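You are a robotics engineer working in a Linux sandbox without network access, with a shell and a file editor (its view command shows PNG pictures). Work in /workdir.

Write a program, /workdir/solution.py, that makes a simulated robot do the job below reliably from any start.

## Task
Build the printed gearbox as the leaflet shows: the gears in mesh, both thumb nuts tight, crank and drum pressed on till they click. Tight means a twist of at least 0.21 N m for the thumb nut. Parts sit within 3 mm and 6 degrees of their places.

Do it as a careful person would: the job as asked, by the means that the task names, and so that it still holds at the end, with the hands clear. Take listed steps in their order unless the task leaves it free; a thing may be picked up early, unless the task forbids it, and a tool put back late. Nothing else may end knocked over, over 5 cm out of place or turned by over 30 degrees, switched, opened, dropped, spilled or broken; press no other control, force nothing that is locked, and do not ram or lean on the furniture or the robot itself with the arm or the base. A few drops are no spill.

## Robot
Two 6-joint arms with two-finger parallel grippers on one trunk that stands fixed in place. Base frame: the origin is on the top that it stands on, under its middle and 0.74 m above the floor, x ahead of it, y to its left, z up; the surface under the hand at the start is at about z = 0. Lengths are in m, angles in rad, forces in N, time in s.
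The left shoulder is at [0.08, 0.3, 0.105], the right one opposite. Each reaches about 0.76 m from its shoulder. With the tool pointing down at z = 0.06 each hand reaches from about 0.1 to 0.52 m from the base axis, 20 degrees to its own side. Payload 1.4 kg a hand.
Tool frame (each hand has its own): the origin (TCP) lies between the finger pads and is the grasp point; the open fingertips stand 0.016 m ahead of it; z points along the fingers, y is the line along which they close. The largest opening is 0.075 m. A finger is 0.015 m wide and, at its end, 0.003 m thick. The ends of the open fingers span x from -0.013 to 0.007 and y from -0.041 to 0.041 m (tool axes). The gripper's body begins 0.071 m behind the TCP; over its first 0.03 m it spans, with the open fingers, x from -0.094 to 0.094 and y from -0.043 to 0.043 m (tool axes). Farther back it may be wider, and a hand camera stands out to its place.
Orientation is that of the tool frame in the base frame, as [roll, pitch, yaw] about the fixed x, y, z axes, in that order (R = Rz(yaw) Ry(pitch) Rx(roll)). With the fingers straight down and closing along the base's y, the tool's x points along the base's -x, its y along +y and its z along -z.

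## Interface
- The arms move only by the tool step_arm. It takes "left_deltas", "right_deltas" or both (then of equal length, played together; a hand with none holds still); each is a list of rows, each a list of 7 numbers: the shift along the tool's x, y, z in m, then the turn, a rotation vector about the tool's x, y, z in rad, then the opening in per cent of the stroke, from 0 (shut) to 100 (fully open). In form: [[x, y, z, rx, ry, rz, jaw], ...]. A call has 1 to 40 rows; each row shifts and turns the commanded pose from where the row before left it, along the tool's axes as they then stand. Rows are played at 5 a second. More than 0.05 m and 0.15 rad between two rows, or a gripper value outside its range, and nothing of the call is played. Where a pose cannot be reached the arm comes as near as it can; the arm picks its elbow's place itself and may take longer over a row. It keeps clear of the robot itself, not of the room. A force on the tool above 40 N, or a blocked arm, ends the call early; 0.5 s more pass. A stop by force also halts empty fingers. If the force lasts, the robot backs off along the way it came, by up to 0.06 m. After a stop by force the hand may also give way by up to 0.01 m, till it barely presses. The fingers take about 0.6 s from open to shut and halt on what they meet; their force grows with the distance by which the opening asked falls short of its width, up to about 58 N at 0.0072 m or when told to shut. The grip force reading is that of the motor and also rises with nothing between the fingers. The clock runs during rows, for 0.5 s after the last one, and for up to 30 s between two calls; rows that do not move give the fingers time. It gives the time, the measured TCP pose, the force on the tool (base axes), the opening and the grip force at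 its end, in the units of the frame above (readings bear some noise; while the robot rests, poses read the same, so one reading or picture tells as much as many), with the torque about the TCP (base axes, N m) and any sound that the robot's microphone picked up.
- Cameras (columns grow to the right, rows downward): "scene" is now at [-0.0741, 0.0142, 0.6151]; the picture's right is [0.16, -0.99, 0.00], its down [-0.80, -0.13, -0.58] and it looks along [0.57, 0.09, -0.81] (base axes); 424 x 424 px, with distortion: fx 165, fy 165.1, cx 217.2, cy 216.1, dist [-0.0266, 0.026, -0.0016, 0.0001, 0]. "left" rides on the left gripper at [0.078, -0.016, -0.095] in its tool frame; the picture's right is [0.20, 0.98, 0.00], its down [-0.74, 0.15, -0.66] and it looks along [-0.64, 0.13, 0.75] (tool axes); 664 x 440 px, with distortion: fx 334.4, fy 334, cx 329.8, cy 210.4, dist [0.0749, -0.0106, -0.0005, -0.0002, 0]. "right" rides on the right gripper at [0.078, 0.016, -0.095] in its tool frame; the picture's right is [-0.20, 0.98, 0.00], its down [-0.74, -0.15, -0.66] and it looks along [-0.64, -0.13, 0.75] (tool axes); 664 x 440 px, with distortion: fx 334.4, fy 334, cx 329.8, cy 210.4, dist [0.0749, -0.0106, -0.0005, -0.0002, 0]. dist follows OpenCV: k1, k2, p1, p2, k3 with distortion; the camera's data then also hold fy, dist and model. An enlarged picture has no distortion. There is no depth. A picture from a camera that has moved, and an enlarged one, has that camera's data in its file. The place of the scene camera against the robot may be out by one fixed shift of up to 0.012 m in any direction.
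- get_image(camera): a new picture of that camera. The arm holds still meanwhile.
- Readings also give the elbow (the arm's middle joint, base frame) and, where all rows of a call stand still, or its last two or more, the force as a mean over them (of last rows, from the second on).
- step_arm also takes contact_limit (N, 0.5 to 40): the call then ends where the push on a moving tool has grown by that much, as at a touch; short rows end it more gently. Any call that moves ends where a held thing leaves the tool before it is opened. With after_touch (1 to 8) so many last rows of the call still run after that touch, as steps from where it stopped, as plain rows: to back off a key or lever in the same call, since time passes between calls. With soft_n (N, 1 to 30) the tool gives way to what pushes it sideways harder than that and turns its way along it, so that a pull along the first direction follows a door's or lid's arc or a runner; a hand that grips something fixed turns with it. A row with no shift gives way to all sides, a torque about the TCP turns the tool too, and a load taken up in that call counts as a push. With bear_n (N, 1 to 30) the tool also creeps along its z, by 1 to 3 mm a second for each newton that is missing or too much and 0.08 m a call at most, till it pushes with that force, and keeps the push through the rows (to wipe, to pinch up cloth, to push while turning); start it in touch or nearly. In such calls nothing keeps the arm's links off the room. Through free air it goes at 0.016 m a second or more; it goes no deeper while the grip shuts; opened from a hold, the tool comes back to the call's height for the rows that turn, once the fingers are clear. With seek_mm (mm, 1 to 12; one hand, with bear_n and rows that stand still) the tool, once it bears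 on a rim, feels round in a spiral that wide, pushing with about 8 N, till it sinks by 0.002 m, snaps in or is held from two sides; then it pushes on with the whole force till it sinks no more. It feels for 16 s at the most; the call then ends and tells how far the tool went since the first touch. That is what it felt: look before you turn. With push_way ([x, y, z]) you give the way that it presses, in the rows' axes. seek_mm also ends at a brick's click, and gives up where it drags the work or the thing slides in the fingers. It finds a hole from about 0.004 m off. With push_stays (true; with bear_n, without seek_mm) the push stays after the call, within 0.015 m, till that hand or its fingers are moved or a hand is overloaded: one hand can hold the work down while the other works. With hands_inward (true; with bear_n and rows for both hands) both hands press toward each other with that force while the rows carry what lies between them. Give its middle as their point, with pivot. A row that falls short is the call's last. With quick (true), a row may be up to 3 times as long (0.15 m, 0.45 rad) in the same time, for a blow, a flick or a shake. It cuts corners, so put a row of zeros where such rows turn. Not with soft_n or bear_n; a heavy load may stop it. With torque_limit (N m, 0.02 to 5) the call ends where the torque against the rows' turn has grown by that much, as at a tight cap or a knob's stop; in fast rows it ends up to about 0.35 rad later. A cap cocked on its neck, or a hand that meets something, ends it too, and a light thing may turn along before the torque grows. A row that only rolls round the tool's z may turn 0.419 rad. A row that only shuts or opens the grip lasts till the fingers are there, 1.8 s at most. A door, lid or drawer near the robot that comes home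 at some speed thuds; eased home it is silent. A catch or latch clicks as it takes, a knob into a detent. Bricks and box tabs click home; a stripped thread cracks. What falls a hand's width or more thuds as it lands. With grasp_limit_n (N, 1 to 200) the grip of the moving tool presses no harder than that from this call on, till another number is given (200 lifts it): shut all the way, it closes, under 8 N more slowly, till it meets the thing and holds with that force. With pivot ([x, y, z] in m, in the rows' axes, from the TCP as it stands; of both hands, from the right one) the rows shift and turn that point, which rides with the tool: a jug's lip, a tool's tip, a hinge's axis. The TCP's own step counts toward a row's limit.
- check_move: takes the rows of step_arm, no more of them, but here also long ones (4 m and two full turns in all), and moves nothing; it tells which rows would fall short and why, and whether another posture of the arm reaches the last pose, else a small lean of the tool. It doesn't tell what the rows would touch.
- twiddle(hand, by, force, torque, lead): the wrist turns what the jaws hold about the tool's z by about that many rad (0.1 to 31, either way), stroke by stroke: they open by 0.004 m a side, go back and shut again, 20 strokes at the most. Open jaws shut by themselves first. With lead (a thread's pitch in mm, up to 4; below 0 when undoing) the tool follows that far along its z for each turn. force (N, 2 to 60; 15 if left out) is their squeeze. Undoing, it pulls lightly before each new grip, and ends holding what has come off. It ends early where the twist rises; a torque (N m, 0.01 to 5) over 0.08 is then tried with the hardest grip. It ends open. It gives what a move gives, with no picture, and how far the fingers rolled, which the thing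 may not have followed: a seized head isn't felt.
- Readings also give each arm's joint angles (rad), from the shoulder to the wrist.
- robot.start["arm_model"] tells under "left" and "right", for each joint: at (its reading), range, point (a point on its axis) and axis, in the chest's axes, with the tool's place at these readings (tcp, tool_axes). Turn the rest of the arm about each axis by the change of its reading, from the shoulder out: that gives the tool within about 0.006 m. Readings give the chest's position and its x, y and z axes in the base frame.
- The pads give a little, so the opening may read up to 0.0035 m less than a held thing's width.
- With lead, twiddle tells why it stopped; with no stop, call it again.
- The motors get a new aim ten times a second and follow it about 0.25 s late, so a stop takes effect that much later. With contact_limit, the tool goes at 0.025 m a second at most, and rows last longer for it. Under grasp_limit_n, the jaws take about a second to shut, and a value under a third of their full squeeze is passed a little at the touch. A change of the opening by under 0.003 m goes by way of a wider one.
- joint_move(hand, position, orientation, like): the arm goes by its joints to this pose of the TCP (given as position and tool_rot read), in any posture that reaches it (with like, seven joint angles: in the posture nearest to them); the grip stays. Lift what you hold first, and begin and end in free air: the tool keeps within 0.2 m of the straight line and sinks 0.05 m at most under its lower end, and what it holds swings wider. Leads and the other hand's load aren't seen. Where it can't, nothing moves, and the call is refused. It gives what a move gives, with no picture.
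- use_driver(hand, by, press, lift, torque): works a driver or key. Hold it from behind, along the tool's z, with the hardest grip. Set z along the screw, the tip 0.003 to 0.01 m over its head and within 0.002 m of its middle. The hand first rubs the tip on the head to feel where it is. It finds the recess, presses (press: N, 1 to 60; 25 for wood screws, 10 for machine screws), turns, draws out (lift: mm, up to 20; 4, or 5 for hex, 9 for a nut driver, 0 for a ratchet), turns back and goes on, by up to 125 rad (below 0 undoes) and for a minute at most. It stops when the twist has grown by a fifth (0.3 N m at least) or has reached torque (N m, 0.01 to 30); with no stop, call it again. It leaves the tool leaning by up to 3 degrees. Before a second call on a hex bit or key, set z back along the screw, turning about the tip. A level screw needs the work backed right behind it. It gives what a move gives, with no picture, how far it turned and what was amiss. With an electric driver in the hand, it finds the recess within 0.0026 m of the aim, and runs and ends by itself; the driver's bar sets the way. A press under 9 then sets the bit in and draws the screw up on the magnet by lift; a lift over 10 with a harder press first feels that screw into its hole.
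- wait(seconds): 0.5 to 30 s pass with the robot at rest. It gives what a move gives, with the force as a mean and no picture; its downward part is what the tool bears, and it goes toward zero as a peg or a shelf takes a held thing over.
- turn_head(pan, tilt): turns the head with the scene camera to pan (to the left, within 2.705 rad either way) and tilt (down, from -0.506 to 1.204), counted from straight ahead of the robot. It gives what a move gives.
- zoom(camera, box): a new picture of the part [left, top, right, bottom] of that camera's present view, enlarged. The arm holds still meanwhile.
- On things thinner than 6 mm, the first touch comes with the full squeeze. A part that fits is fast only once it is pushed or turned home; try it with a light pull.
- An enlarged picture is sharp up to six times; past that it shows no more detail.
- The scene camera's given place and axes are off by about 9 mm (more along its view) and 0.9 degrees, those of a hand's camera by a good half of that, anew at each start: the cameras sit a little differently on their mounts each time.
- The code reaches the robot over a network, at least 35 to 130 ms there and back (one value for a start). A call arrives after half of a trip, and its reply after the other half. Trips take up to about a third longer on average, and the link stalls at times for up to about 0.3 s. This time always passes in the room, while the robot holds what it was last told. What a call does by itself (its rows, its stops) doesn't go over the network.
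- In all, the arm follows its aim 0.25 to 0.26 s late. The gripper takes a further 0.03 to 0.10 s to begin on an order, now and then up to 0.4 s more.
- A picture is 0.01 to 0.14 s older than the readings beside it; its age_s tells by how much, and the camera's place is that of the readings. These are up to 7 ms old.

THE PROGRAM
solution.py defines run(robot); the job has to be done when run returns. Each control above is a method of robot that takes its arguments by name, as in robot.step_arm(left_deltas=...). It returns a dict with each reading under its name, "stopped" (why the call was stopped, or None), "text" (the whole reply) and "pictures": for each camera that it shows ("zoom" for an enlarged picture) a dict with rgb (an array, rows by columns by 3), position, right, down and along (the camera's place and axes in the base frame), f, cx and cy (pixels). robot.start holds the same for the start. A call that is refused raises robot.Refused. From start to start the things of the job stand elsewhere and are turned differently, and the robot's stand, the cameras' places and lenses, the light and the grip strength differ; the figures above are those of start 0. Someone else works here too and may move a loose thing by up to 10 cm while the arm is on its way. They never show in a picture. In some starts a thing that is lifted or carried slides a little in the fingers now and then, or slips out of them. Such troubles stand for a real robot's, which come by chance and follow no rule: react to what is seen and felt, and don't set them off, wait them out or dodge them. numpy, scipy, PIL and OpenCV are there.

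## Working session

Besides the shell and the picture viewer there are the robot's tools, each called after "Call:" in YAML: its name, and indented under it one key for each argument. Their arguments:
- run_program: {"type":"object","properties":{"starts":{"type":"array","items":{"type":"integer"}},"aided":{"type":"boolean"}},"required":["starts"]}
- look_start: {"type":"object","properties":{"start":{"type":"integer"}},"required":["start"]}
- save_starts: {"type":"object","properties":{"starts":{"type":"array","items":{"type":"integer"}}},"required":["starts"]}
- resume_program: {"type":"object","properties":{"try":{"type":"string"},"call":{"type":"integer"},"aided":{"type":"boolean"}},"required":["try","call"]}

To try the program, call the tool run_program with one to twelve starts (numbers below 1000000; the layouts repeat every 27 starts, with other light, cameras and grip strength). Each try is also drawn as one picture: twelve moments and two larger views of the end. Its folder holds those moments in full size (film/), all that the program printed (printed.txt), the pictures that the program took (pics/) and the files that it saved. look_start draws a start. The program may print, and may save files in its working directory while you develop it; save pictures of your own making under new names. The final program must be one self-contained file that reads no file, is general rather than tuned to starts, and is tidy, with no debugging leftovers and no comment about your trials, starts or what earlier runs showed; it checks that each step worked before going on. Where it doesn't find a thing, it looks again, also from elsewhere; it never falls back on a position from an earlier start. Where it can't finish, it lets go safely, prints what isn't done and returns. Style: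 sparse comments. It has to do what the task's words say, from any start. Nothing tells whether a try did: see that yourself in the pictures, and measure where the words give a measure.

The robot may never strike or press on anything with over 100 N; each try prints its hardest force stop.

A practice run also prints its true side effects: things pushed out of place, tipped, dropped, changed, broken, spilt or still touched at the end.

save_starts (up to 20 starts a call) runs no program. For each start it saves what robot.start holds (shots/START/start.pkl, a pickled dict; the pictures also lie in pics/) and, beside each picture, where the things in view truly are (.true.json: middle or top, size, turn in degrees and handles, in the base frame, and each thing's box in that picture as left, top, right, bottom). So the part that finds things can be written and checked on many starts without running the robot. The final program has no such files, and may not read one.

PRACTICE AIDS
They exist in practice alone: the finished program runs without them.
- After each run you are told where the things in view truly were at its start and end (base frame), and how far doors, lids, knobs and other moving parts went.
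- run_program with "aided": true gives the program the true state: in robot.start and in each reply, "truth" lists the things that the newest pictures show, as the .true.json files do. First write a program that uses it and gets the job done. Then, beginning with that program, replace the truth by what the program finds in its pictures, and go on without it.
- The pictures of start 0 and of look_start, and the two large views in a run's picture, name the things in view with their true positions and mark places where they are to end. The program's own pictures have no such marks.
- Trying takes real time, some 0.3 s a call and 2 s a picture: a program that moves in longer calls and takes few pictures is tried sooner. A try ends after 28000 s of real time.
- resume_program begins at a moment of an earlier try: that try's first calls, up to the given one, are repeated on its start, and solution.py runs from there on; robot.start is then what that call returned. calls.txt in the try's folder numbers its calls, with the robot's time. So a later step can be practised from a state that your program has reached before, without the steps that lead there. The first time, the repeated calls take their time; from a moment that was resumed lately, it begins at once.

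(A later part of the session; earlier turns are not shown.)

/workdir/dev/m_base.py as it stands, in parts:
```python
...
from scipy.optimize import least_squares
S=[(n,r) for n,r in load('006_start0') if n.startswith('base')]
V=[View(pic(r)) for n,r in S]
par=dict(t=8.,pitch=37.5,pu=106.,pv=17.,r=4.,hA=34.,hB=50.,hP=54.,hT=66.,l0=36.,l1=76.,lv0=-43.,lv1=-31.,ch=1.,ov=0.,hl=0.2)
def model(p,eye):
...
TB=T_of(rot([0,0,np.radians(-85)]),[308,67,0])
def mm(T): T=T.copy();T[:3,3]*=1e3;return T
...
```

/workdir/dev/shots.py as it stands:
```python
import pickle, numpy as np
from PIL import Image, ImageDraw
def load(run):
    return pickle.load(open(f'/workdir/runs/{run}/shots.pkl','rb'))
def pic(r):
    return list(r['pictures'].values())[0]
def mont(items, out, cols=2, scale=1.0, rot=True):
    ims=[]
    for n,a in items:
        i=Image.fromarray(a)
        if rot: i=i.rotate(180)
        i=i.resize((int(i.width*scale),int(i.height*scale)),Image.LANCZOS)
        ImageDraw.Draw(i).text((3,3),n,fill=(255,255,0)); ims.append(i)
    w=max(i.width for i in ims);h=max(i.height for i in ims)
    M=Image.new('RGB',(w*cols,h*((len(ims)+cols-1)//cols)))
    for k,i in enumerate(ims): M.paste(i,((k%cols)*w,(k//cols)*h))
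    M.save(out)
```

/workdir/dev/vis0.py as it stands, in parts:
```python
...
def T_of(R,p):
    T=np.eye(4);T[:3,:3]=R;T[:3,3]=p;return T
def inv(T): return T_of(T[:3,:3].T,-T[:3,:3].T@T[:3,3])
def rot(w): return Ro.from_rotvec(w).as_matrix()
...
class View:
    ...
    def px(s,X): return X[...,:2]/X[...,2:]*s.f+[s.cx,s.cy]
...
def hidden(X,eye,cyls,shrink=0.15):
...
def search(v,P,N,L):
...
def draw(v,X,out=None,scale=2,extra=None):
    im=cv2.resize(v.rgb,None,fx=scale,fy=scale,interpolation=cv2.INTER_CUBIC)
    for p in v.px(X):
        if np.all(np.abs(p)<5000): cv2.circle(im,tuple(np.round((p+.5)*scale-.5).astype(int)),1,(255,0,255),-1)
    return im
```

View /workdir/pics/a.png

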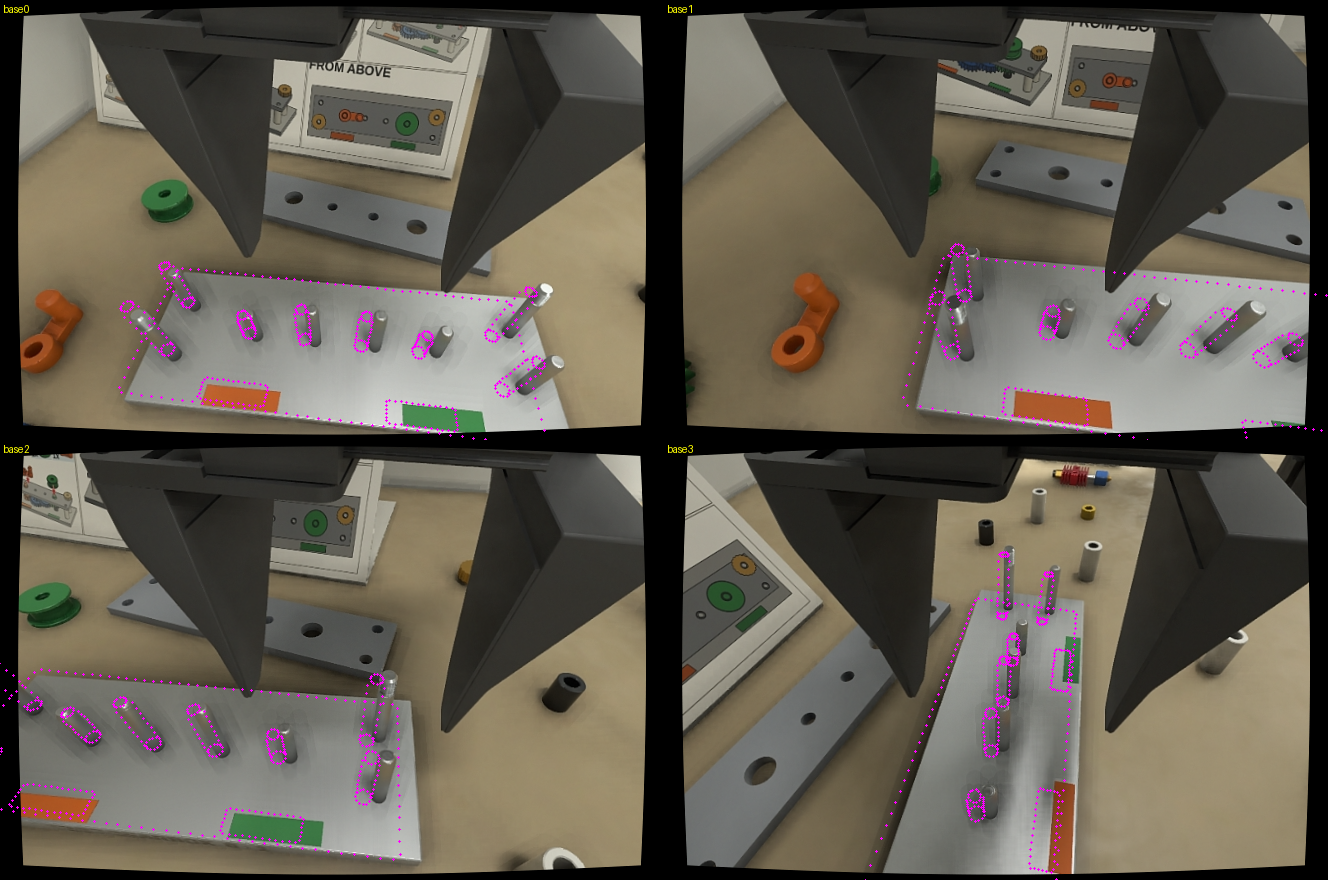

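```bash
cd /workdir/dev; cat > m_base2.py <<'EOF'
from m_base import *
np.set_printoptions(precision=2,suppress=True,linewidth=160)
par.update(pitch=38.2,l0=35.3,l1=79.3,lv0=-43,lv1=-32,pv=17.5)
def fmask(v,P):
    # open left fingers, in the full picture's normalised coords
    n=(P-[v.cx,v.cy])/v.f*334.4+[329.8,210.4]
    polys=[np.float32([(212,140),(228,145),(200,440),(0,440),(0,330)]),np.float32([(405,178),(422,178),(560,340),(664,440),(385,440)])]
    m=np.zeros(len(P),bool)
    for pl in polys: m|=np.array([cv2.pointPolygonTest(pl,(float(a),float(b)),True)>-5 for a,b in n])
    return m
def match(v,T,p,L):
    eye=inv(T)[:3,3];X,D,cy=model(p,eye);ok=~hidden(X,eye,cy)
    Xc=X@T[:3,:3].T+T[:3,3];P=v.px(Xc);t=v.px(Xc+0.1*D@T[:3,:3].T)-P;t/=np.linalg.norm(t,axis=1)[:,None];N=np.c_[-t[:,1],t[:,0]]
    ok&=(P[:,0]>25)&(P[:,0]<640)&(P[:,1]>15)&(P[:,1]<425)&~fmask(v,P)
    i=np.flatnonzero(ok);d,g=search(v,P[i],N[i],L)
    return i,P[i]+N[i]*d[:,None],N[i],np.clip(g/0.15,0,1)
def upd(T,x): return T_of(rot(x[:3]),x[3:])@T
def res(v,T,p,m):
    i,Q,N,w=m;X=model(p,inv(T)[:3,3])[0][i]
    return ((v.px(X@T[:3,:3].T+T[:3,3])-Q)*N).sum(1)*w
def fit(v,T,Ls):
    for L in Ls:
        m=match(v,T,par,L);X=model(par,inv(T)[:3,3])[0][m[0]]
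        def f(x):
            U=upd(T,x);return ((v.px(X@U[:3,:3].T+U[:3,3])-m[1])*m[2]).sum(1)*m[3]
        o=least_squares(f,np.zeros(6),loss='cauchy',f_scale=L/5,x_scale=[.01]*3+[1]*3,max_nfev=8);T=upd(T,o.x)
    r=res(v,T,par,m)/np.maximum(m[3],1e-3)
    return T,(m[3]*(np.abs(r)<1)).mean()
rng=np.random.default_rng(0);Ts=[]
for k,v in enumerate(V):
    if k%2==0:
        T0=inv(mm(v.T))@TB;best=max((fit(v,upd(T0,np.r_[rng.normal(size=3)*.03,0,0,0]),[20,14,10,7,5,4,3]) for _ in range(12)),key=lambda a:a[1])
    else: best=fit(v,Ts[-1],[6,4,3])
    Ts.append(best[0])
keys=[k for k in par if k not in('t','hl')]
for L in (8,6,5,4,3,3):
    Ms=[match(v,T,par,L) for v,T in zip(V,Ts)]
    def f(x):
        p=dict(par,**{k:par[k]+x[i] for i,k in enumerate(keys)});y=x[len(keys):].reshape(-1,6)
        return np.concatenate([res(v,upd(T,d),p,m) for v,T,m,d in zip(V,Ts,Ms,y)])
    o=least_squares(f,np.zeros(len(keys)+6*len(V)),loss='cauchy',f_scale=L/6,x_scale=[1]*len(keys)+([.01]*3+[1]*3)*len(V),max_nfev=5)
    par.update({k:par[k]+o.x[i] for i,k in enumerate(keys)});Ts=[upd(T,d) for T,d in zip(Ts,o.x[len(keys):].reshape(-1,6))]
    print(L,np.median(np.abs(o.fun)).round(3),{k:round(float(x),2) for k,x in par.items()})
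ims=[]
for (n,r),v,T in zip(S,V,Ts):
    C=TB@inv(T);G=mm(v.T);Tt=T_of(r['pose'][1],r['pose'][0]*1e3);Tr=C@inv(G)@Tt
    print(n,'rot err',np.degrees(Ro.from_matrix(C[:3,:3]@G[:3,:3].T).as_rotvec()),'cam',C[:3,3]-G[:3,3],'tcp',Tr[:3,3]-Tt[:3,3])
    eye=inv(T)[:3,3];X,_,cy=model(par,eye);X=X[~hidden(X,eye,cy)]
    if n in('base1z','base4z'): ims.append((n,draw(v,X@T[:3,:3].T+T[:3,3],scale=1.5)))
mont(ims,'../pics/a.png',1)
pickle.dump((Ts,par),open('m_base.pkl','wb'))
EOF
time python3 m_base2.py
```

```text
Traceback (most recent call last):
  File "/workdir/dev/m_base2.py", line 32, in <module>
    T0=inv(mm(v.T))@TB;best=max((fit(v,upd(T0,np.r_[rng.normal(size=3)*.03,0,0,0]),[20,14,10,7,5,4,3]) for _ in range(12)),key=lambda a:a[1])
                            ~~~^^^^^^^^^^^^^^^^^^^^^^^^^^^^^^^^^^^^^^^^^^^^^^^^^^^^^^^^^^^^^^^^^^^^^^^^^^^^^^^^^^^^^^^^^^^^^^^^^^^^^^^^^^^^^^
  File "/workdir/dev/m_base2.py", line 32, in <genexpr>
    T0=inv(mm(v.T))@TB;best=max((fit(v,upd(T0,np.r_[rng.normal(size=3)*.03,0,0,0]),[20,14,10,7,5,4,3]) for _ in range(12)),key=lambda a:a[1])
                                 ~~~^^^^^^^^^^^^^^^^^^^^^^^^^^^^^^^^^^^^^^^^^^^^^^^^^^^^^^^^^^^^^^^^^^
  File "/workdir/dev/m_base2.py", line 23, in fit
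    m=match(v,T,par,L);X=model(par,inv(T)[:3,3])[0][m[0]]
  File "/workdir/dev/m_base2.py", line 15, in match
    i=np.flatnonzero(ok);d,g=search(v,P[i],N[i],L)
                             ~~~~~~^^^^^^^^^^^^^^^
  File "/workdir/dev/vis0.py", line 40, in search
    S=S+cv2.remap(v.img,Q[...,0],Q[...,1],cv2.INTER_LINEAR,borderMode=cv2.BORDER_REPLICATE)/3
        ~~~~~~~~~^^^^^^^^^^^^^^^^^^^^^^^^^^^^^^^^^^^^^^^^^^^^^^^^^^^^^^^^^^^^^^^^^^^^^^^^^^
cv2.error: OpenCV(4.12.0) /io/opencv/modules/imgproc/src/imgwarp.cpp:1703: error: (-215:Assertion failed) !_map1.empty() in function 'remap'


real	0m23.164s
user	0m20.720s
sys	0m0.340s
```

View /workdir/pics/a.png

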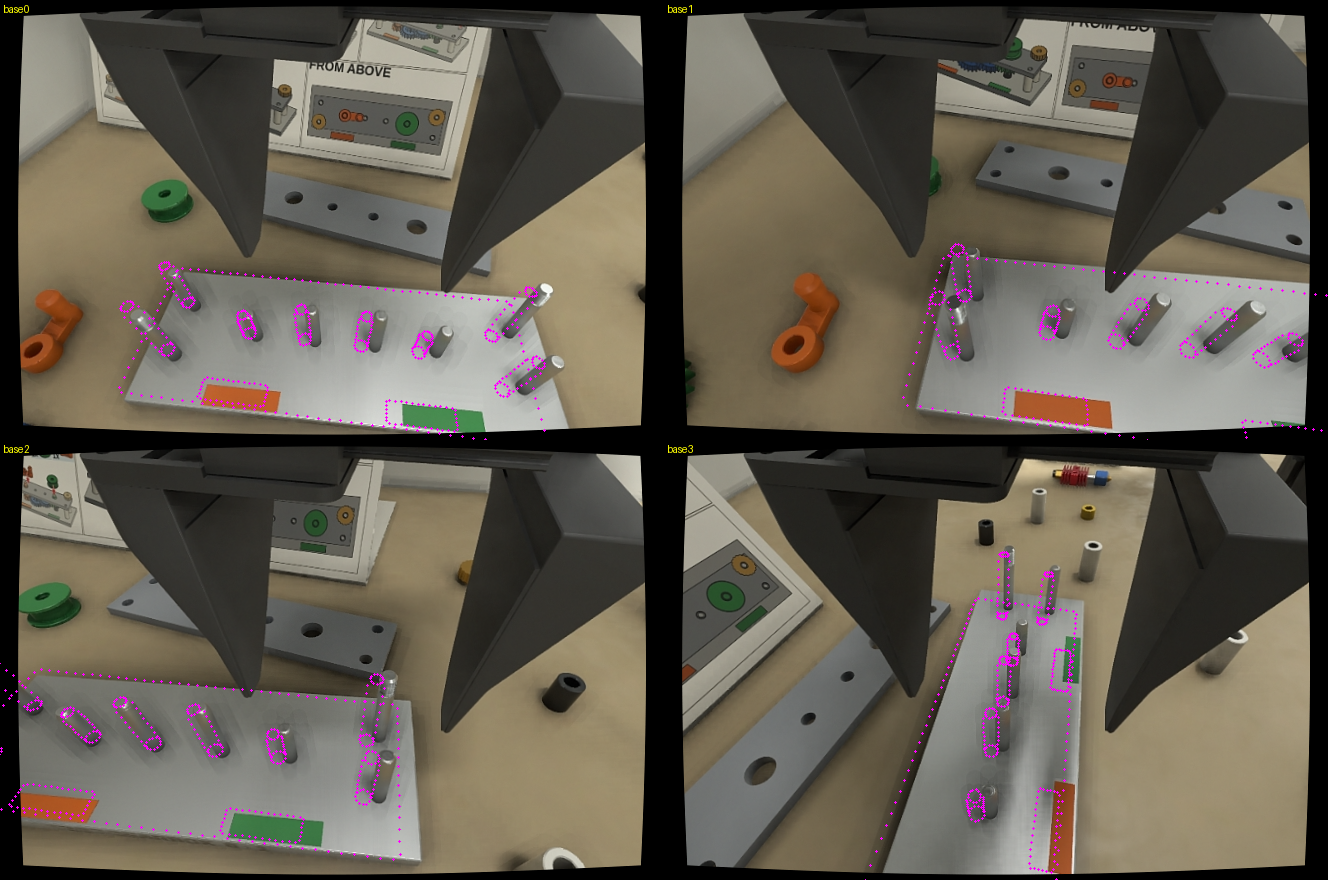

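```bash
cd /workdir/dev; sed -i 's/U=upd(T,x);return ((v.px(X@U\[:3,:3\].T+U\[:3,3\])-m\[1\])\*m\[2\]).sum(1)\*m\[3\]/U=upd(T,x);return np.r_[((v.px(X@U[:3,:3].T+U[:3,3])-m[1])*m[2]).sum(1)*m[3],x[:3]*100,x[3:]*0.5]/' m_base2.py; export OMP_NUM_THREADS=1; time python3 m_base2.py
```

```text
Traceback (most recent call last):
  File "/workdir/dev/m_base2.py", line 32, in <module>
    T0=inv(mm(v.T))@TB;best=max((fit(v,upd(T0,np.r_[rng.normal(size=3)*.03,0,0,0]),[20,14,10,7,5,4,3]) for _ in range(12)),key=lambda a:a[1])
                            ~~~^^^^^^^^^^^^^^^^^^^^^^^^^^^^^^^^^^^^^^^^^^^^^^^^^^^^^^^^^^^^^^^^^^^^^^^^^^^^^^^^^^^^^^^^^^^^^^^^^^^^^^^^^^^^^^
  File "/workdir/dev/m_base2.py", line 32, in <genexpr>
    T0=inv(mm(v.T))@TB;best=max((fit(v,upd(T0,np.r_[rng.normal(size=3)*.03,0,0,0]),[20,14,10,7,5,4,3]) for _ in range(12)),key=lambda a:a[1])
                                 ~~~^^^^^^^^^^^^^^^^^^^^^^^^^^^^^^^^^^^^^^^^^^^^^^^^^^^^^^^^^^^^^^^^^^
  File "/workdir/dev/m_base2.py", line 23, in fit
    m=match(v,T,par,L);X=model(par,inv(T)[:3,3])[0][m[0]]
  File "/workdir/dev/m_base2.py", line 15, in match
    i=np.flatnonzero(ok);d,g=search(v,P[i],N[i],L)
                             ~~~~~~^^^^^^^^^^^^^^^
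  File "/workdir/dev/vis0.py", line 40, in search
    S=S+cv2.remap(v.img,Q[...,0],Q[...,1],cv2.INTER_LINEAR,borderMode=cv2.BORDER_REPLICATE)/3
        ~~~~~~~~~^^^^^^^^^^^^^^^^^^^^^^^^^^^^^^^^^^^^^^^^^^^^^^^^^^^^^^^^^^^^^^^^^^^^^^^^^^
cv2.error: OpenCV(4.12.0) /io/opencv/modules/imgproc/src/imgwarp.cpp:1703: error: (-215:Assertion failed) !_map1.empty() in function 'remap'


real	0m24.721s
user	0m20.385s
sys	0m0.348s
```

```bash
cd /workdir/dev; sed -i "s/if n.startswith('base')\]/if n.startswith('base') and n[4] in '01234']/" m_base.py; export OMP_NUM_THREADS=1; time python3 m_base2.py
```

```text
8 0.231 {'t': 8.0, 'pitch': 38.25, 'pu': 105.62, 'pv': 17.17, 'r': 3.98, 'hA': 37.3, 'hB': 50.06, 'hP': 48.95, 'hT': 64.91, 'l0': 35.24, 'l1': 79.38, 'lv0': -43.32, 'lv1': -32.27, 'ch': 1.14, 'ov': -0.06, 'hl': 0.2}
6 0.193 {'t': 8.0, 'pitch': 38.24, 'pu': 105.59, 'pv': 17.11, 'r': 3.98, 'hA': 37.81, 'hB': 50.1, 'hP': 49.77, 'hT': 62.23, 'l0': 35.23, 'l1': 79.37, 'lv0': -43.28, 'lv1': -32.23, 'ch': 1.07, 'ov': -0.04, 'hl': 0.2}
5 0.176 {'t': 8.0, 'pitch': 38.22, 'pu': 105.57, 'pv': 17.12, 'r': 3.98, 'hA': 37.88, 'hB': 50.17, 'hP': 49.7, 'hT': 61.9, 'l0': 35.19, 'l1': 79.35, 'lv0': -43.24, 'lv1': -32.19, 'ch': 1.01, 'ov': -0.01, 'hl': 0.2}
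4 0.157 {'t': 8.0, 'pitch': 38.22, 'pu': 105.57, 'pv': 17.12, 'r': 3.98, 'hA': 37.86, 'hB': 50.08, 'hP': 49.62, 'hT': 61.92, 'l0': 35.18, 'l1': 79.35, 'lv0': -43.21, 'lv1': -32.16, 'ch': 0.98, 'ov': 0.02, 'hl': 0.2}
3 0.138 {'t': 8.0, 'pitch': 38.25, 'pu': 105.67, 'pv': 17.14, 'r': 3.99, 'hA': 37.81, 'hB': 50.01, 'hP': 49.66, 'hT': 62.01, 'l0': 35.21, 'l1': 79.43, 'lv0': -43.21, 'lv1': -32.15, 'ch': 0.97, 'ov': 0.07, 'hl': 0.2}
3 0.136 {'t': 8.0, 'pitch': 38.26, 'pu': 105.68, 'pv': 17.13, 'r': 3.99, 'hA': 37.78, 'hB': 50.0, 'hP': 49.65, 'hT': 62.03, 'l0': 35.22, 'l1': 79.45, 'lv0': -43.2, 'lv1': -32.14, 'ch': 0.97, 'ov': 0.07, 'hl': 0.2}
base0 rot err [ 1.39 -0.69 -0.96] cam [-0.81  4.56 -7.88] tcp [ 0.59  5.54 -6.57]
base0z rot err [ 1.36 -0.8  -0.96] cam [-1.34  4.5  -8.08] tcp [ 0.25  5.44 -6.61]
base1 rot err [ 1.22 -0.36 -0.8 ] cam [-0.35  5.56 -6.63] tcp [ 0.49  6.52 -5.78]
base1z rot err [ 1.28 -0.42 -0.81] cam [-0.59  5.27 -6.87] tcp [ 0.36  6.31 -5.92]
base2 rot err [ 1.6  -0.96 -1.03] cam [ -1.53   3.89 -10.07] tcp [ 0.33  5.13 -8.34]
base2z rot err [ 1.54 -1.02 -1.04] cam [ -1.38   3.45 -10.22] tcp [ 0.59  4.58 -8.42]
base3 rot err [ 1.58 -0.64 -0.91] cam [ 5.87 -2.09 -4.25] tcp [ 5.78  0.27 -6.07]
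base3z rot err [ 1.63 -0.64 -0.99] cam [ 5.84 -2.1  -4.18] tcp [ 5.65  0.31 -6.06]
base4 rot err [ 1.59 -0.99 -0.74] cam [ 5.44  1.01 -6.3 ] tcp [ 6.36  2.95 -6.92]
base4z rot err [ 1.66 -1.   -0.76] cam [ 5.19  0.81 -6.18] tcp [ 6.1   2.84 -6.86]
real	2m5.860s
user	1m51.170s
sys	0m0.403s
```

```bash
cd /workdir
mkdir -p src; cat > src/a_geom.py <<'EOF'
"""Builds the printed gearbox. Lengths are in mm, poses are 4 x 4 matrices."""
import cv2
import numpy as np
from scipy.spatial.transform import Rotation

UP = np.array([0., 0., 1.])
DEG = np.pi / 180


def rot(w):
    return cv2.Rodrigues(np.array(w, float))[0]


def rotvec(R):
    return Rotation.from_matrix(R).as_rotvec()


def pose(p=(0, 0, 0), R=None):
    T = np.eye(4)
    T[:3, 3] = p
    if R is not None:
        T[:3, :3] = R
    return T


def flat(x, y, z=0., yaw=0.):
    return pose((x, y, z), rot(UP * yaw))


def inv(T):
    return pose(-T[:3, :3].T @ T[:3, 3], T[:3, :3].T)


def apply(T, X):
    return np.asarray(X, float) @ T[:3, :3].T + T[:3, 3]


def shifted(T, d):
    return pose(T[:3, 3] + d, T[:3, :3])


def unit(v):
    return v / np.maximum(np.linalg.norm(v, axis=-1, keepdims=True), 1e-12)


def wrap(a, period=2 * np.pi):
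    return (a + period / 2) % period - period / 2


def yaw_of(T):
    return np.arctan2(T[1, 0], T[0, 0])


def lean_of(T):
    return np.arccos(np.clip(T[2, 2], -1, 1))


def swing(a, b):
    """The smallest rotation that takes the direction a to b."""
    c = np.cross(a, b)
    return rot(unit(c) * np.arctan2(np.linalg.norm(c), a @ b))


def tool_down(yaw, tilt=0.):
    """Fingers down, the camera looking toward yaw; a positive tilt points the fingers that way too."""
    return rot(UP * yaw) @ rot((0, -tilt, 0)) @ np.diag([-1., 1., -1.])


class Chain:
    """Kinematics of one arm. Joints: turret, shoulder, elbow, wrist pitch, wrist swing, roll."""
    USED = [0, 1, 3, 4, 5, 6]
    SQUARE = np.array([0, 0, 1, 1, 1, 0]) * np.pi / 2

    def __init__(self, model, chest):
        at, self.limits, point, axis = (np.array(model[k], float)[self.USED] for k in ('at', 'range', 'point', 'axis'))
        self.zero, self.points, self.axes = at, point * 1e3 + chest, unit(axis)
        self.tcp = pose(np.array(model['tcp']) * 1e3 + chest, Rotation.from_matrix(np.array(model['tool_axes']).T).as_matrix())
        self.tcp, self.points, self.axes = self.forward(self.SQUARE)
        self.zero, self.sense = self.SQUARE, np.sign(self.axes[0, 2])
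        foot, shoulder, elbow, pitch, hinge, roll = self.points
        self.foot = foot[:2]
        self.shoulder = np.array([shoulder[0] - foot[0], shoulder[2]])
        self.upper, self.fore = elbow[2] - shoulder[2], (pitch - elbow)[[0, 2]]
        self.drop = pitch[2] - hinge[2]
        self.wrist = apply(inv(self.tcp), (roll[0], roll[1], hinge[2]))

    def forward(self, q):
        T, points, axes = np.eye(4), [], []
        for p, a, turn in zip(self.points, self.axes, q - self.zero):
            points.append(apply(T, p))
            axes.append(T[:3, :3] @ a)
            R = rot(a * turn)
            T = T @ pose(p - R @ p, R)
        return T @ self.tcp, np.array(points), np.array(axes)

    def solve(self, T):
        """Joint angles for one pose or a stack of poses; NaN where the arm is too short."""
        R = T[..., :3, :3]
        w = T[..., :3, 3] + R @ self.wrist
        bearing = np.arctan2(w[..., 1] - self.foot[1], w[..., 0] - self.foot[0])
        c, s = np.cos(bearing), np.sin(bearing)
        out, side = np.stack([c, s, 0 * c], -1), np.stack([-s, c, 0 * c], -1)
        z = R[..., 2]
        tilt = np.arctan2((z * out).sum(-1), -z[..., 2])
        r = np.hypot(w[..., 0] - self.foot[0], w[..., 1] - self.foot[1]) - self.drop * np.sin(tilt) - self.shoulder[0]
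        h = w[..., 2] + self.drop * np.cos(tilt) - self.shoulder[1]
        a, b, d = self.upper, np.hypot(*self.fore), np.hypot(r, h)
        with np.errstate(invalid='ignore'):
            q1 = np.arctan2(r, h) - np.arccos((a * a + d * d - b * b) / (2 * a * d))
            q2 = np.arccos((d * d - a * a - b * b) / (2 * a * b)) + np.arctan2(self.fore[1], self.fore[0])
        hinge = out * np.cos(tilt)[..., None] + UP * np.sin(tilt)[..., None]
        q4 = np.pi / 2 - self.sense * np.arcsin(np.clip((z * side).sum(-1), -1, 1))
        q5 = self.sense * np.arctan2((hinge * R[..., 1]).sum(-1), -(hinge * R[..., 0]).sum(-1))
        return np.stack([self.sense * bearing, q1, q2, 1.5 * np.pi - tilt - q1 - q2 - np.pi / 2, q4, q5], -1)

    def margin(self, q):
        """Distance to the nearest joint limit; negative where the pose is out of reach."""
        return np.nan_to_num(np.minimum(q - self.limits[:, 0], self.limits[:, 1] - q).min(-1), nan=-1.)
EOF
cd src; python3 - <<'EOF'
from a_geom import *
import pickle
np.set_printoptions(precision=3,suppress=True)
d=pickle.load(open('../shots/0/start.pkl','rb'))
for h in ('left','right'):
    c=Chain(d['arm_model'][h],np.array(d['chest position'])*1e3)
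    q=np.array([0.3,0.5,1.4,1.0,1.3,0.7]);T=c.forward(q)[0];print(c.solve(T),c.wrist,c.drop,c.fore,c.upper,c.shoulder)
    q=np.array(d[h+'_joint angles'])[c.USED];print(c.forward(q)[0][:3,3],d[h+'_position'])
print(tool_down(0,0.3))
EOF
```

```text
[0.3 0.5 1.4 1.  1.3 0.7] [ -43.925    0.019 -166.257] 74.01933714092985 [245.04   60.038] 263.9861735158197 [ 20.  104.9]
[399.137 295.911 130.194] [0.3993, 0.2961, 0.1305]
[0.3 0.5 1.4 1.  1.3 0.7] [ -44.041    0.07  -166.281] 73.94922463366902 [245.075  59.978] 264.01442303409647 [ 20.  104.9]
[ 399.596 -297.33   130.238] [0.3994, -0.2971, 0.1307]
[[-0.955  0.     0.296]
 [ 0.     1.     0.   ]
 [-0.296  0.    -0.955]]
```

```bash
cd /workdir; cat > dev/xlib2.py <<'EOF'
import time, pickle
np.set_printoptions(precision=2, suppress=True, linewidth=200)
LOG = open('log.txt', 'w')
def log(*a):
    print(*a, file=LOG, flush=True)
SHOTS = []
def save():
    pickle.dump(SHOTS, open('shots.pkl', 'wb'))
class XArm:
    def __init__(s, robot, hand):
        s.robot, s.hand = robot, hand
        s.chain = Chain(robot.start['arm_model'][hand], np.array(robot.start['chest position']) * 1e3)
        s.read(robot.start); s.cmd, s.jaw = s.T.copy(), 100
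    def read(s, r):
        s.T = pose(np.array(r[s.hand + '_position']) * 1e3, Rotation.from_euler('xyz', r[s.hand + '_tool_rot']).as_matrix()); s.r = r
        s.q = np.array(r[s.hand + '_joint angles'])[Chain.USED]
    def rows(s, Ts):
        out, P = [], s.cmd
        for T in Ts:
            D = inv(P) @ T; P = T
            out.append([*map(float, D[:3, 3] / 1e3), *map(float, rotvec(D[:3, :3])), s.jaw])
        return out
    def play(s, Ts, **kw):
        r = s.robot.step_arm(**{s.hand + '_deltas': s.rows(Ts)}, **kw)
        s.read(r); G = Ts[-1]
        extra = [l for l in r['text'].split('\n') if not l.startswith(('t:', 'left_', 'right_', 'chest', 'head', 'left joints allow', 'right joints allow'))]
        log(s.hand, 't %.1f' % r['t'], 'cmd', G[:3, 3], 'err', s.T[:3, 3] - G[:3, 3], 'rot', rotvec(s.T[:3, :3] @ G[:3, :3].T) / DEG, 'F', r[s.hand + '_wrist_force'], 'gap', r[s.hand + '_finger_gap'], r[s.hand + '_gripper_force'], r['stopped'], extra)
        s.cmd = s.T.copy() if r['stopped'] or 'out of reach' in r['text'] else G
        return r
    def line(s, T, step=30, hold=0, jaw=None, **kw):
        if jaw is not None: s.jaw = jaw
        w = rotvec(s.cmd[:3, :3].T @ T[:3, :3]); d = T[:3, 3] - s.cmd[:3, 3]
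        n = int(max(np.linalg.norm(d) / step, np.linalg.norm(w) / 0.14)) + 1
        return s.play([pose(s.cmd[:3, 3] + d * k / n, s.cmd[:3, :3] @ rot(w * k / n)) for k in range(1, n + 1)] + [T] * hold, **kw)
    def joint(s, T, hold=0, **kw):
        q0, q1 = s.chain.solve(s.cmd), s.chain.solve(T)
        for n in range(1, 39):
            Ts = [s.chain.forward(q0 + (q1 - q0) * k / n)[0] for k in range(1, n + 1)]
            R = np.array(s.rows(Ts))
            if np.linalg.norm(R[:, :3], axis=1).max() < 0.04 and np.linalg.norm(R[:, 3:6], axis=1).max() < 0.145: break
        return s.play(Ts + [T] * hold, **kw)
    def shot(s, name, box=None, cam=None, **meta):
        cam = cam or s.hand
        r = s.robot.get_image(camera=cam) if box is None else s.robot.zoom(camera=cam, box=[int(b) for b in box])
        r = dict(r); r.update(T=s.T, q=s.q, hand=s.hand, cam=cam, cmd=s.cmd, gap=s.r[s.hand + '_finger_gap'], **meta)
        SHOTS.append((name, r)); log('shot', name)
        return r
    def high(s, T, z=125):
        yaw = np.arctan2(-T[1, 0], -T[0, 0])
        for dt in range(0, 40, 4):
            U = pose((T[0, 3], T[1, 3], max(z, T[2, 3])), T[:3, :3]); b = np.arctan2(*(T[:2, 3] - s.chain.foot)[::-1])
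            U[:3, :3] = rot(np.array([np.sin(b), -np.cos(b), 0]) * dt * DEG) @ T[:3, :3]
            if s.chain.margin(s.chain.solve(U)) > 0.02: return U
    def travel(s, T, hold=1):
        s.line(s.high(s.cmd)); s.joint(s.high(T)); return s.line(T, hold=hold)
EOF
cat > dev/x3.py <<'EOF'
def run(robot):
    A = {h: XArm(robot, h) for h in ('left', 'right')}; L, R = A['left'], A['right']
    SHOTS.append(('start', dict(robot.start)))
    things = {}
    def note(r):
        for t in r.get('truth', []): things[(t['name'], round(t['centre'][0], 2), round(t['centre'][1], 2))] = t
    note(robot.start)
    def boxof(p, X, half):
        T = pose(np.array(p['position']) * 1e3, np.array([p['right'], p['down'], p['along']]).T); x = apply(inv(T), X)
        c = x[:2] / x[2] * p['f'] + [p['cx'], p['cy']]; h = half * p['f'] / x[2]
        return c, h
    sc = robot.start['pictures']['scene']
    def tiles(tag, pts):
        for i, X in enumerate(pts):
            c, h = boxof(sc, X, 210); note(L.shot(tag + str(i), np.clip([c[0] - h, c[1] - h, c[0] + h, c[1] + h], 0, 424), cam='scene'))
    tiles('tileA', [(170, 330, 0), (440, 330, 0)])
    L.joint(pose((300, 80, 150), tool_down(-0.7))); R.joint(pose((200, -450, 150), tool_down(-0.8)))
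    tiles('tileB', [(170, 380, 0), (440, 380, 0)])
    L.joint(pose((240, 330, 170), tool_down(0.1)))
    tiles('tileC', [(170, 80, 0), (440, 80, 0), (170, -180, 0), (460, -180, 0)])
    note(L.shot('whole', cam='scene'))
    base = [t for t in things.values() if t['name'] == 'gearbox base'][0]
    B = flat(base['centre'][0] * 1e3, base['centre'][1] * 1e3, 0, base['yaw'] * DEG)
    rng = np.random.default_rng(int(base['centre'][0] * 1e3))
    def near(a, p, rel, tilts, lift):
        b = np.arctan2(*(p[:2] - a.chain.foot)[::-1])
        for t in tilts:
            T = pose(p, tool_down(b + rel, t * DEG))
            if min(a.chain.margin(a.chain.solve(shifted(T, UP * k))) for k in (0, lift)) > 0.04 and a.high(T) is not None: return T
    for a in (L, R):
        for i in range(7):
            p = apply(B, (rng.uniform(-100, 100), rng.uniform(-17, 17), rng.uniform(98, 115)))
            T = near(a, p, rng.uniform(-1.2, 1.2), [0, 10, 20, 30][i % 2:], 5)
            if T is None: continue
            a.travel(T); a.shot('base', B=B)
            if i == 3:
                for d in ((4, 0, 0), (0, 4, 0), (-4, 0, 0), (0, -4, 0), (0, 0, 6), (0, 0, -6)):
                    a.line(shifted(a.cmd, d), hold=1); a.shot('base', B=B, small=d)
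        for t in list(things.values()):
            p = np.array(t['centre']) * 1e3
            if t['name'] in ('gearbox base', 'gearbox leaflet', 'burnt hot end', 'new hot end', 'cooling fan'): continue
            if (np.hypot(*(p[:2] - L.chain.foot)) < np.hypot(*(p[:2] - R.chain.foot))) != (a is L): continue
            rad = np.hypot(*(p[:2] - a.chain.foot))
            p[2] = max(t['size'][2] * 1e3 + 40, 95 if np.hypot(*(p[:2] - B[:2, 3])) < 170 else 0)
            T = near(a, p, rng.uniform(-0.6, 0.6), [0, 10, 20, 30] if rad > 200 else [-10, -20, -30], 10)
            if T is None: log('skip', t); continue
            a.travel(T); r = a.shot('wide', thing=t)
            c, h = boxof(r['pictures'][a.hand], np.array(t['centre']) * 1e3, t['size'][0] * 500 + 25)
            if t['name'] != 'gearbox cover':
                try: a.shot('part', np.clip([c[0] - 1.5 * h, c[1] - h, c[0] + 1.5 * h, c[1] + h], 0, [664, 440, 664, 440]), thing=t)
                except Exception as e: log(e)
        a.travel(pose((250, 330 if a is L else -330, 160), tool_down(0)))
        for jaw in (100, 50, 22, 0):
            a.line(a.cmd, jaw=jaw, hold=2); a.shot('fingers')
        a.line(a.cmd, jaw=100, hold=2)
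    SHOTS.append(('things', dict(things=list(things.values()))))
    save()
EOF
cat src/a_geom.py dev/xlib2.py dev/x3.py > solution.py
```

```text
(no output)
```

Call:
run_program:
  starts: [1,6,8]
  aided: true

```text
start 1: the program ran to its end; ended at 157 s after 185 calls; force stops 0; side effects: none; picture: runs/007_start1/film.png
truly, at the start (base frame, m): gearbox base middle [0.332, 0.017, 0.033], turned -90.0 degrees; pillar middle [0.616, -0.148, 0.017], turned -19.0 degrees; pillar middle [0.242, -0.146, 0.017], turned -123.0 degrees; pillar middle [0.218, 0.081, 0.017], turned -164.0 degrees; pillar middle [0.415, -0.246, 0.017], turned -179.0 degrees; short spacer middle [0.197, 0.02, 0.006], turned -163.0 degrees; short spacer middle [0.199, -0.052, 0.006], turned -26.0 degrees; long spacer middle [0.257, -0.203, 0.011], turned 49.0 degrees; double gear middle [0.32, 0.286, 0.011], turned 116.0 degrees; double gear middle [0.444, 0.29, 0.011], turned -171.0 degrees; input pinion middle [0.338, 0.36, 0.028], turned 152.0 degrees; output gear middle [0.183, 0.315, 0.017], turned 73.0 degrees; gearbox cover middle [0.422, 0.062, 0.004], turned -90.0 degrees; thumb nut middle [0.535, -0.141, 0.007], turned -10.0 degrees; thumb nut middle [0.089, -0.14, 0.007], turned 108.0 degrees; crank middle [0.288, 0.205, 0.015], turned 140.0 degrees
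truly, at the end (base frame, m): gearbox base middle [0.332, 0.017, 0.033], turned -90.0 degrees; pillar middle [0.616, -0.148, 0.017], turned -19.0 degrees; pillar middle [0.242, -0.146, 0.017], turned -123.0 degrees; pillar middle [0.218, 0.081, 0.017], turned -164.0 degrees; pillar middle [0.415, -0.246, 0.017], turned -179.0 degrees; short spacer middle [0.197, 0.02, 0.006], turned -163.0 degrees; short spacer middle [0.199, -0.052, 0.006], turned -26.0 degrees; long spacer middle [0.257, -0.203, 0.011], turned 49.0 degrees; double gear middle [0.32, 0.286, 0.011], turned 116.0 degrees; double gear middle [0.444, 0.29, 0.011], turned -171.0 degrees; input pinion middle [0.338, 0.36, 0.028], turned 152.0 degrees; output gear middle [0.183, 0.315, 0.017], turned 73.0 degrees; gearbox cover middle [0.422, 0.062, 0.004], turned -90.0 degrees; thumb nut middle [0.535, -0.141, 0.007], turned -10.0 degrees; thumb nut middle [0.089, -0.14, 0.007], turned 108.0 degrees; crank middle [0.288, 0.205, 0.015], turned 140.0 degrees

start 6: the program ran to its end; ended at 177 s after 187 calls; force stops 0; side effects: none; picture: runs/007_start6/film.png
truly, at the start (base frame, m): gearbox base middle [0.399, 0.055, 0.033], turned 44.0 degrees; pillar middle [0.553, -0.111, 0.017], turned 116.0 degrees; pillar middle [0.22, -0.177, 0.017], turned -157.0 degrees; pillar middle [0.303, -0.273, 0.017], turned 115.0 degrees; pillar middle [0.487, -0.149, 0.017], turned 120.0 degrees; short spacer middle [0.434, -0.144, 0.006], turned -159.0 degrees; long spacer middle [0.164, -0.188, 0.011], turned 0.0 degrees; double gear middle [0.456, 0.233, 0.011], turned -35.0 degrees; double gear middle [0.226, 0.25, 0.011], turned 110.0 degrees; input pinion middle [0.376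, 0.29, 0.028], turned 136.0 degrees; output gear middle [0.253, 0.373, 0.017], turned 123.0 degrees; gearbox cover middle [0.168, 0.05, 0.004], turned 123.0 degrees; thumb nut middle [0.293, -0.21, 0.007], turned -3.0 degrees; thumb nut middle [0.382, -0.179, 0.007], turned -33.0 degrees; crank middle [0.282, -0.131, 0.015], turned 173.0 degrees; winding drum middle [0.423, 0.374, 0.009], turned 161.0 degrees
truly, at the end (base frame, m): gearbox base middle [0.399, 0.055, 0.033], turned 44.0 degrees; pillar middle [0.553, -0.111, 0.017], turned 116.0 degrees; pillar middle [0.22, -0.177, 0.017], turned -157.0 degrees; pillar middle [0.303, -0.273, 0.017], turned 115.0 degrees; pillar middle [0.487, -0.149, 0.017], turned 120.0 degrees; short spacer middle [0.434, -0.144, 0.006], turned -159.0 degrees; short spacer middle [0.202, -0.248, 0.006], turned 136.0 degrees; long spacer middle [0.164, -0.188, 0.011], turned 0.0 degrees; double gear middle [0.456, 0.233, 0.011], turned -35.0 degrees; double gear middle [0.226, 0.25, 0.011], turned 110.0 degrees; input pinion middle [0.376, 0.29, 0.028], turned 136.0 degrees; output gear middle [0.253, 0.373, 0.017], turned 123.0 degrees; gearbox cover middle [0.168, 0.05, 0.004], turned 123.0 degrees; thumb nut middle [0.293, -0.21, 0.007], turned -3.0 degrees; thumb nut middle [0.382, -0.179, 0.007], turned -33.0 degrees; crank middle [0.282, -0.131, 0.015], turned 173.0 degrees

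start 8: the program ran to its end; ended at 168 s after 173 calls; force stops 0; side effects: none; picture: runs/007_start8/film.png
truly, at the start (base frame, m): gearbox base middle [0.321, 0.183, 0.033], turned -87.0 degrees; pillar middle [0.344, 0.015, 0.017], turned -152.0 degrees; pillar middle [0.415, -0.073, 0.017], turned -178.0 degrees; pillar middle [0.173, -0.024, 0.017], turned -162.0 degrees; pillar middle [0.426, -0.193, 0.017], turned -158.0 degrees; short spacer middle [0.32, -0.117, 0.006], turned 117.0 degrees; long spacer middle [0.188, -0.106, 0.011], turned 152.0 degrees; double gear middle [0.183, 0.301, 0.011], turned -61.0 degrees; input pinion middle [0.429, 0.489, 0.028], turned -95.0 degrees; output gear middle [0.203, 0.118, 0.017], turned -55.0 degrees; gearbox cover middle [0.453, 0.162, 0.004], turned -81.0 degrees; thumb nut middle [0.383, -0.119, 0.007], turned 54.0 degrees; thumb nut middle [0.356, -0.042, 0.007], turned 1.0 degrees; crank middle [0.384, 0.408, 0.015], turned 28.0 degrees; burnt hot end middle [0.435, -0.265, 0.007], turned -90.0 degrees; cooling fan middle [0.445, -0.35, 0.005], turned -90.0 degrees
truly, at the end (base frame, m): gearbox base middle [0.321, 0.183, 0.033], turned -87.0 degrees; pillar middle [0.344, 0.015, 0.017], turned -152.0 degrees; pillar middle [0.415, -0.073, 0.017], turned -178.0 degrees; pillar middle [0.173, -0.024, 0.017], turned -162.0 degrees; pillar middle [0.426, -0.193, 0.017], turned -158.0 degrees; short spacer middle [0.32, -0.117, 0.006], turned 117.0 degrees; long spacer middle [0.188, -0.106, 0.011], turned 152.0 degrees; double gear middle [0.183, 0.301, 0.011], turned -61.0 degrees; double gear middle [0.163, 0.417, 0.011], turned 133.0 degrees; input pinion middle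 [0.429, 0.489, 0.028], turned -95.0 degrees; output gear middle [0.203, 0.118, 0.017], turned -55.0 degrees; gearbox cover middle [0.453, 0.162, 0.004], turned -81.0 degrees; thumb nut middle [0.383, -0.119, 0.007], turned 54.0 degrees; thumb nut middle [0.356, -0.042, 0.007], turned 1.0 degrees; crank middle [0.384, 0.408, 0.015], turned 28.0 degrees; winding drum middle [0.267, 0.41, 0.009], turned -176.0 degrees
```

```bash
cd /workdir; ls -l --time-style=full-iso runs/007_start*/{solution.py,log.txt} | awk '{print $7,$9}'
grep -h "reach\|skip" runs/007_start*/log.txt | cut -c1-60,110-330 | head -12; cd dev; python3 -c "
from shots import *
S=load('007_start1')
mont([(r['thing']['name'],pic(r)['rgb']) for n,r in S if n=='part'],'../pics/a.png',4,0.55)
"
```

```text
16:44:21.883727421 runs/007_start1/log.txt
16:41:15.380674735 runs/007_start1/solution.py
16:44:34.163727844 runs/007_start6/log.txt
16:41:14.147040447 runs/007_start6/solution.py
16:44:23.819727488 runs/007_start8/log.txt
16:41:13.706117523 runs/007_start8/solution.py
skip {'name': 'pillar', 'centre': [0.616, -0.148, 0.017], 's: 0, 'foot_top_z': [0.0, 0.034]}
```

View /workdir/pics/a.png

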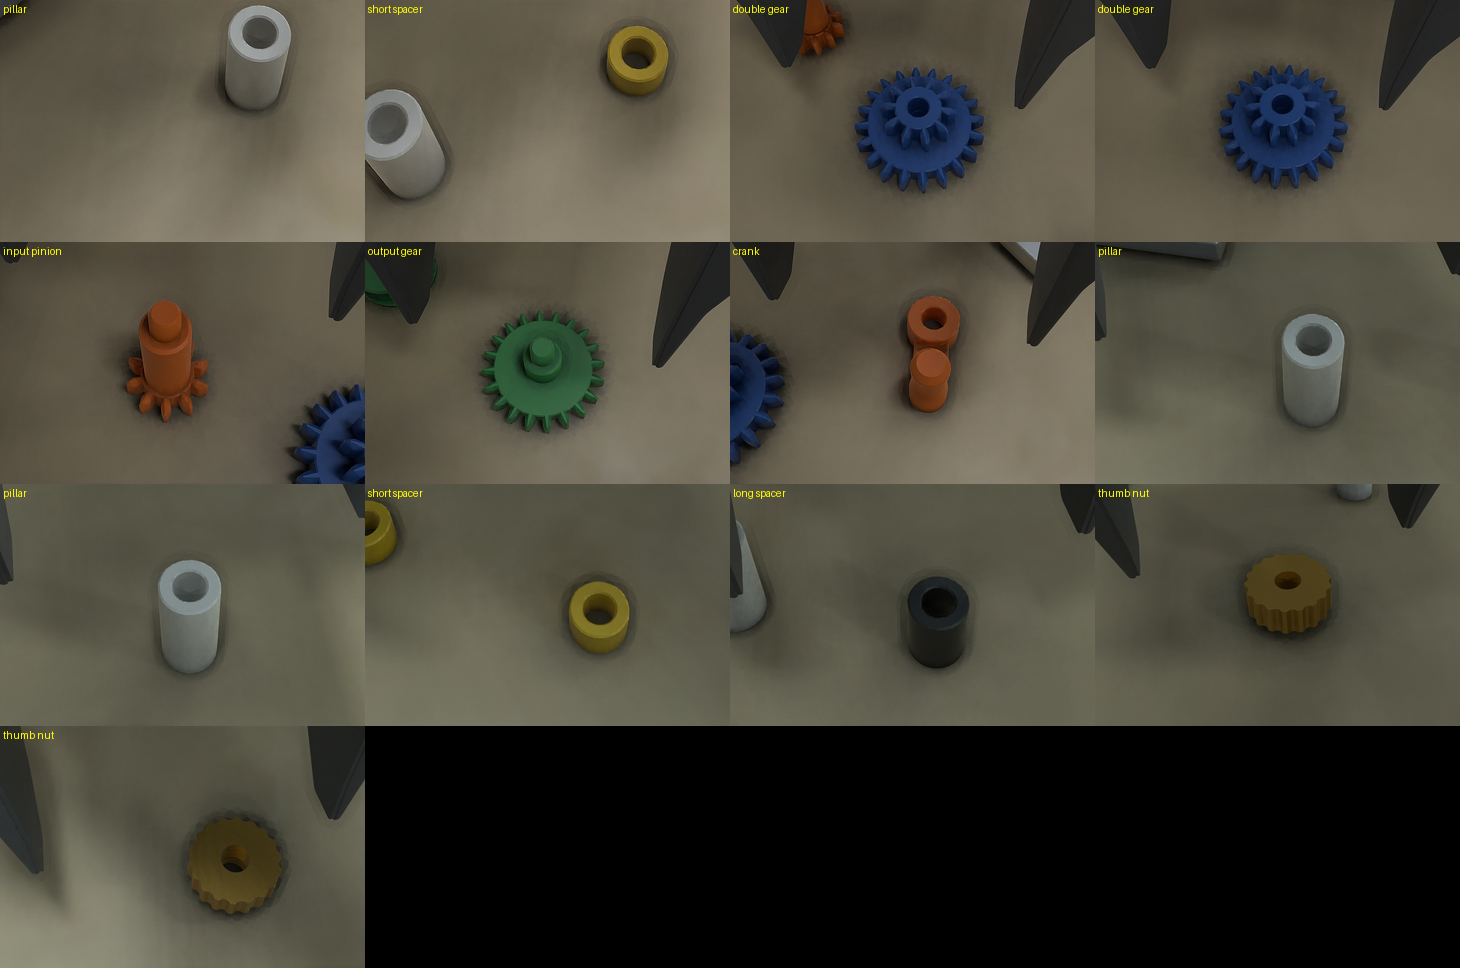

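```bash
cd /workdir; python3 - <<'EOF'
s=open('dev/x3.py').read()
s=s.replace("    SHOTS.append(('things'","""    R.travel(pose((290, -110, 150), tool_down(1.45, 42 * DEG)))
    for yaw, jaw in ((0, 100), (-0.78, 100), (-1.57, 100), (-1.57, 30), (-2.3, 30)):
        L.joint(pose((310, 120, 135), tool_down(yaw)), hold=1); L.line(L.cmd, jaw=jaw, hold=1); R.shot('side', other=L.T, ogap=L.r['left_finger_gap'])
    SHOTS.append(('things'""")
s=s.replace("            a.line(a.cmd, jaw=jaw, hold=2); a.shot('fingers')","            a.line(a.cmd, jaw=jaw, hold=2); a.shot('fingers'); a.shot('tips', (182, 110, 482, 300))")
open('dev/x3.py','w').write(s)
EOF
cat src/a_geom.py dev/xlib2.py dev/x3.py > solution.py
```

```text
(no output)
```

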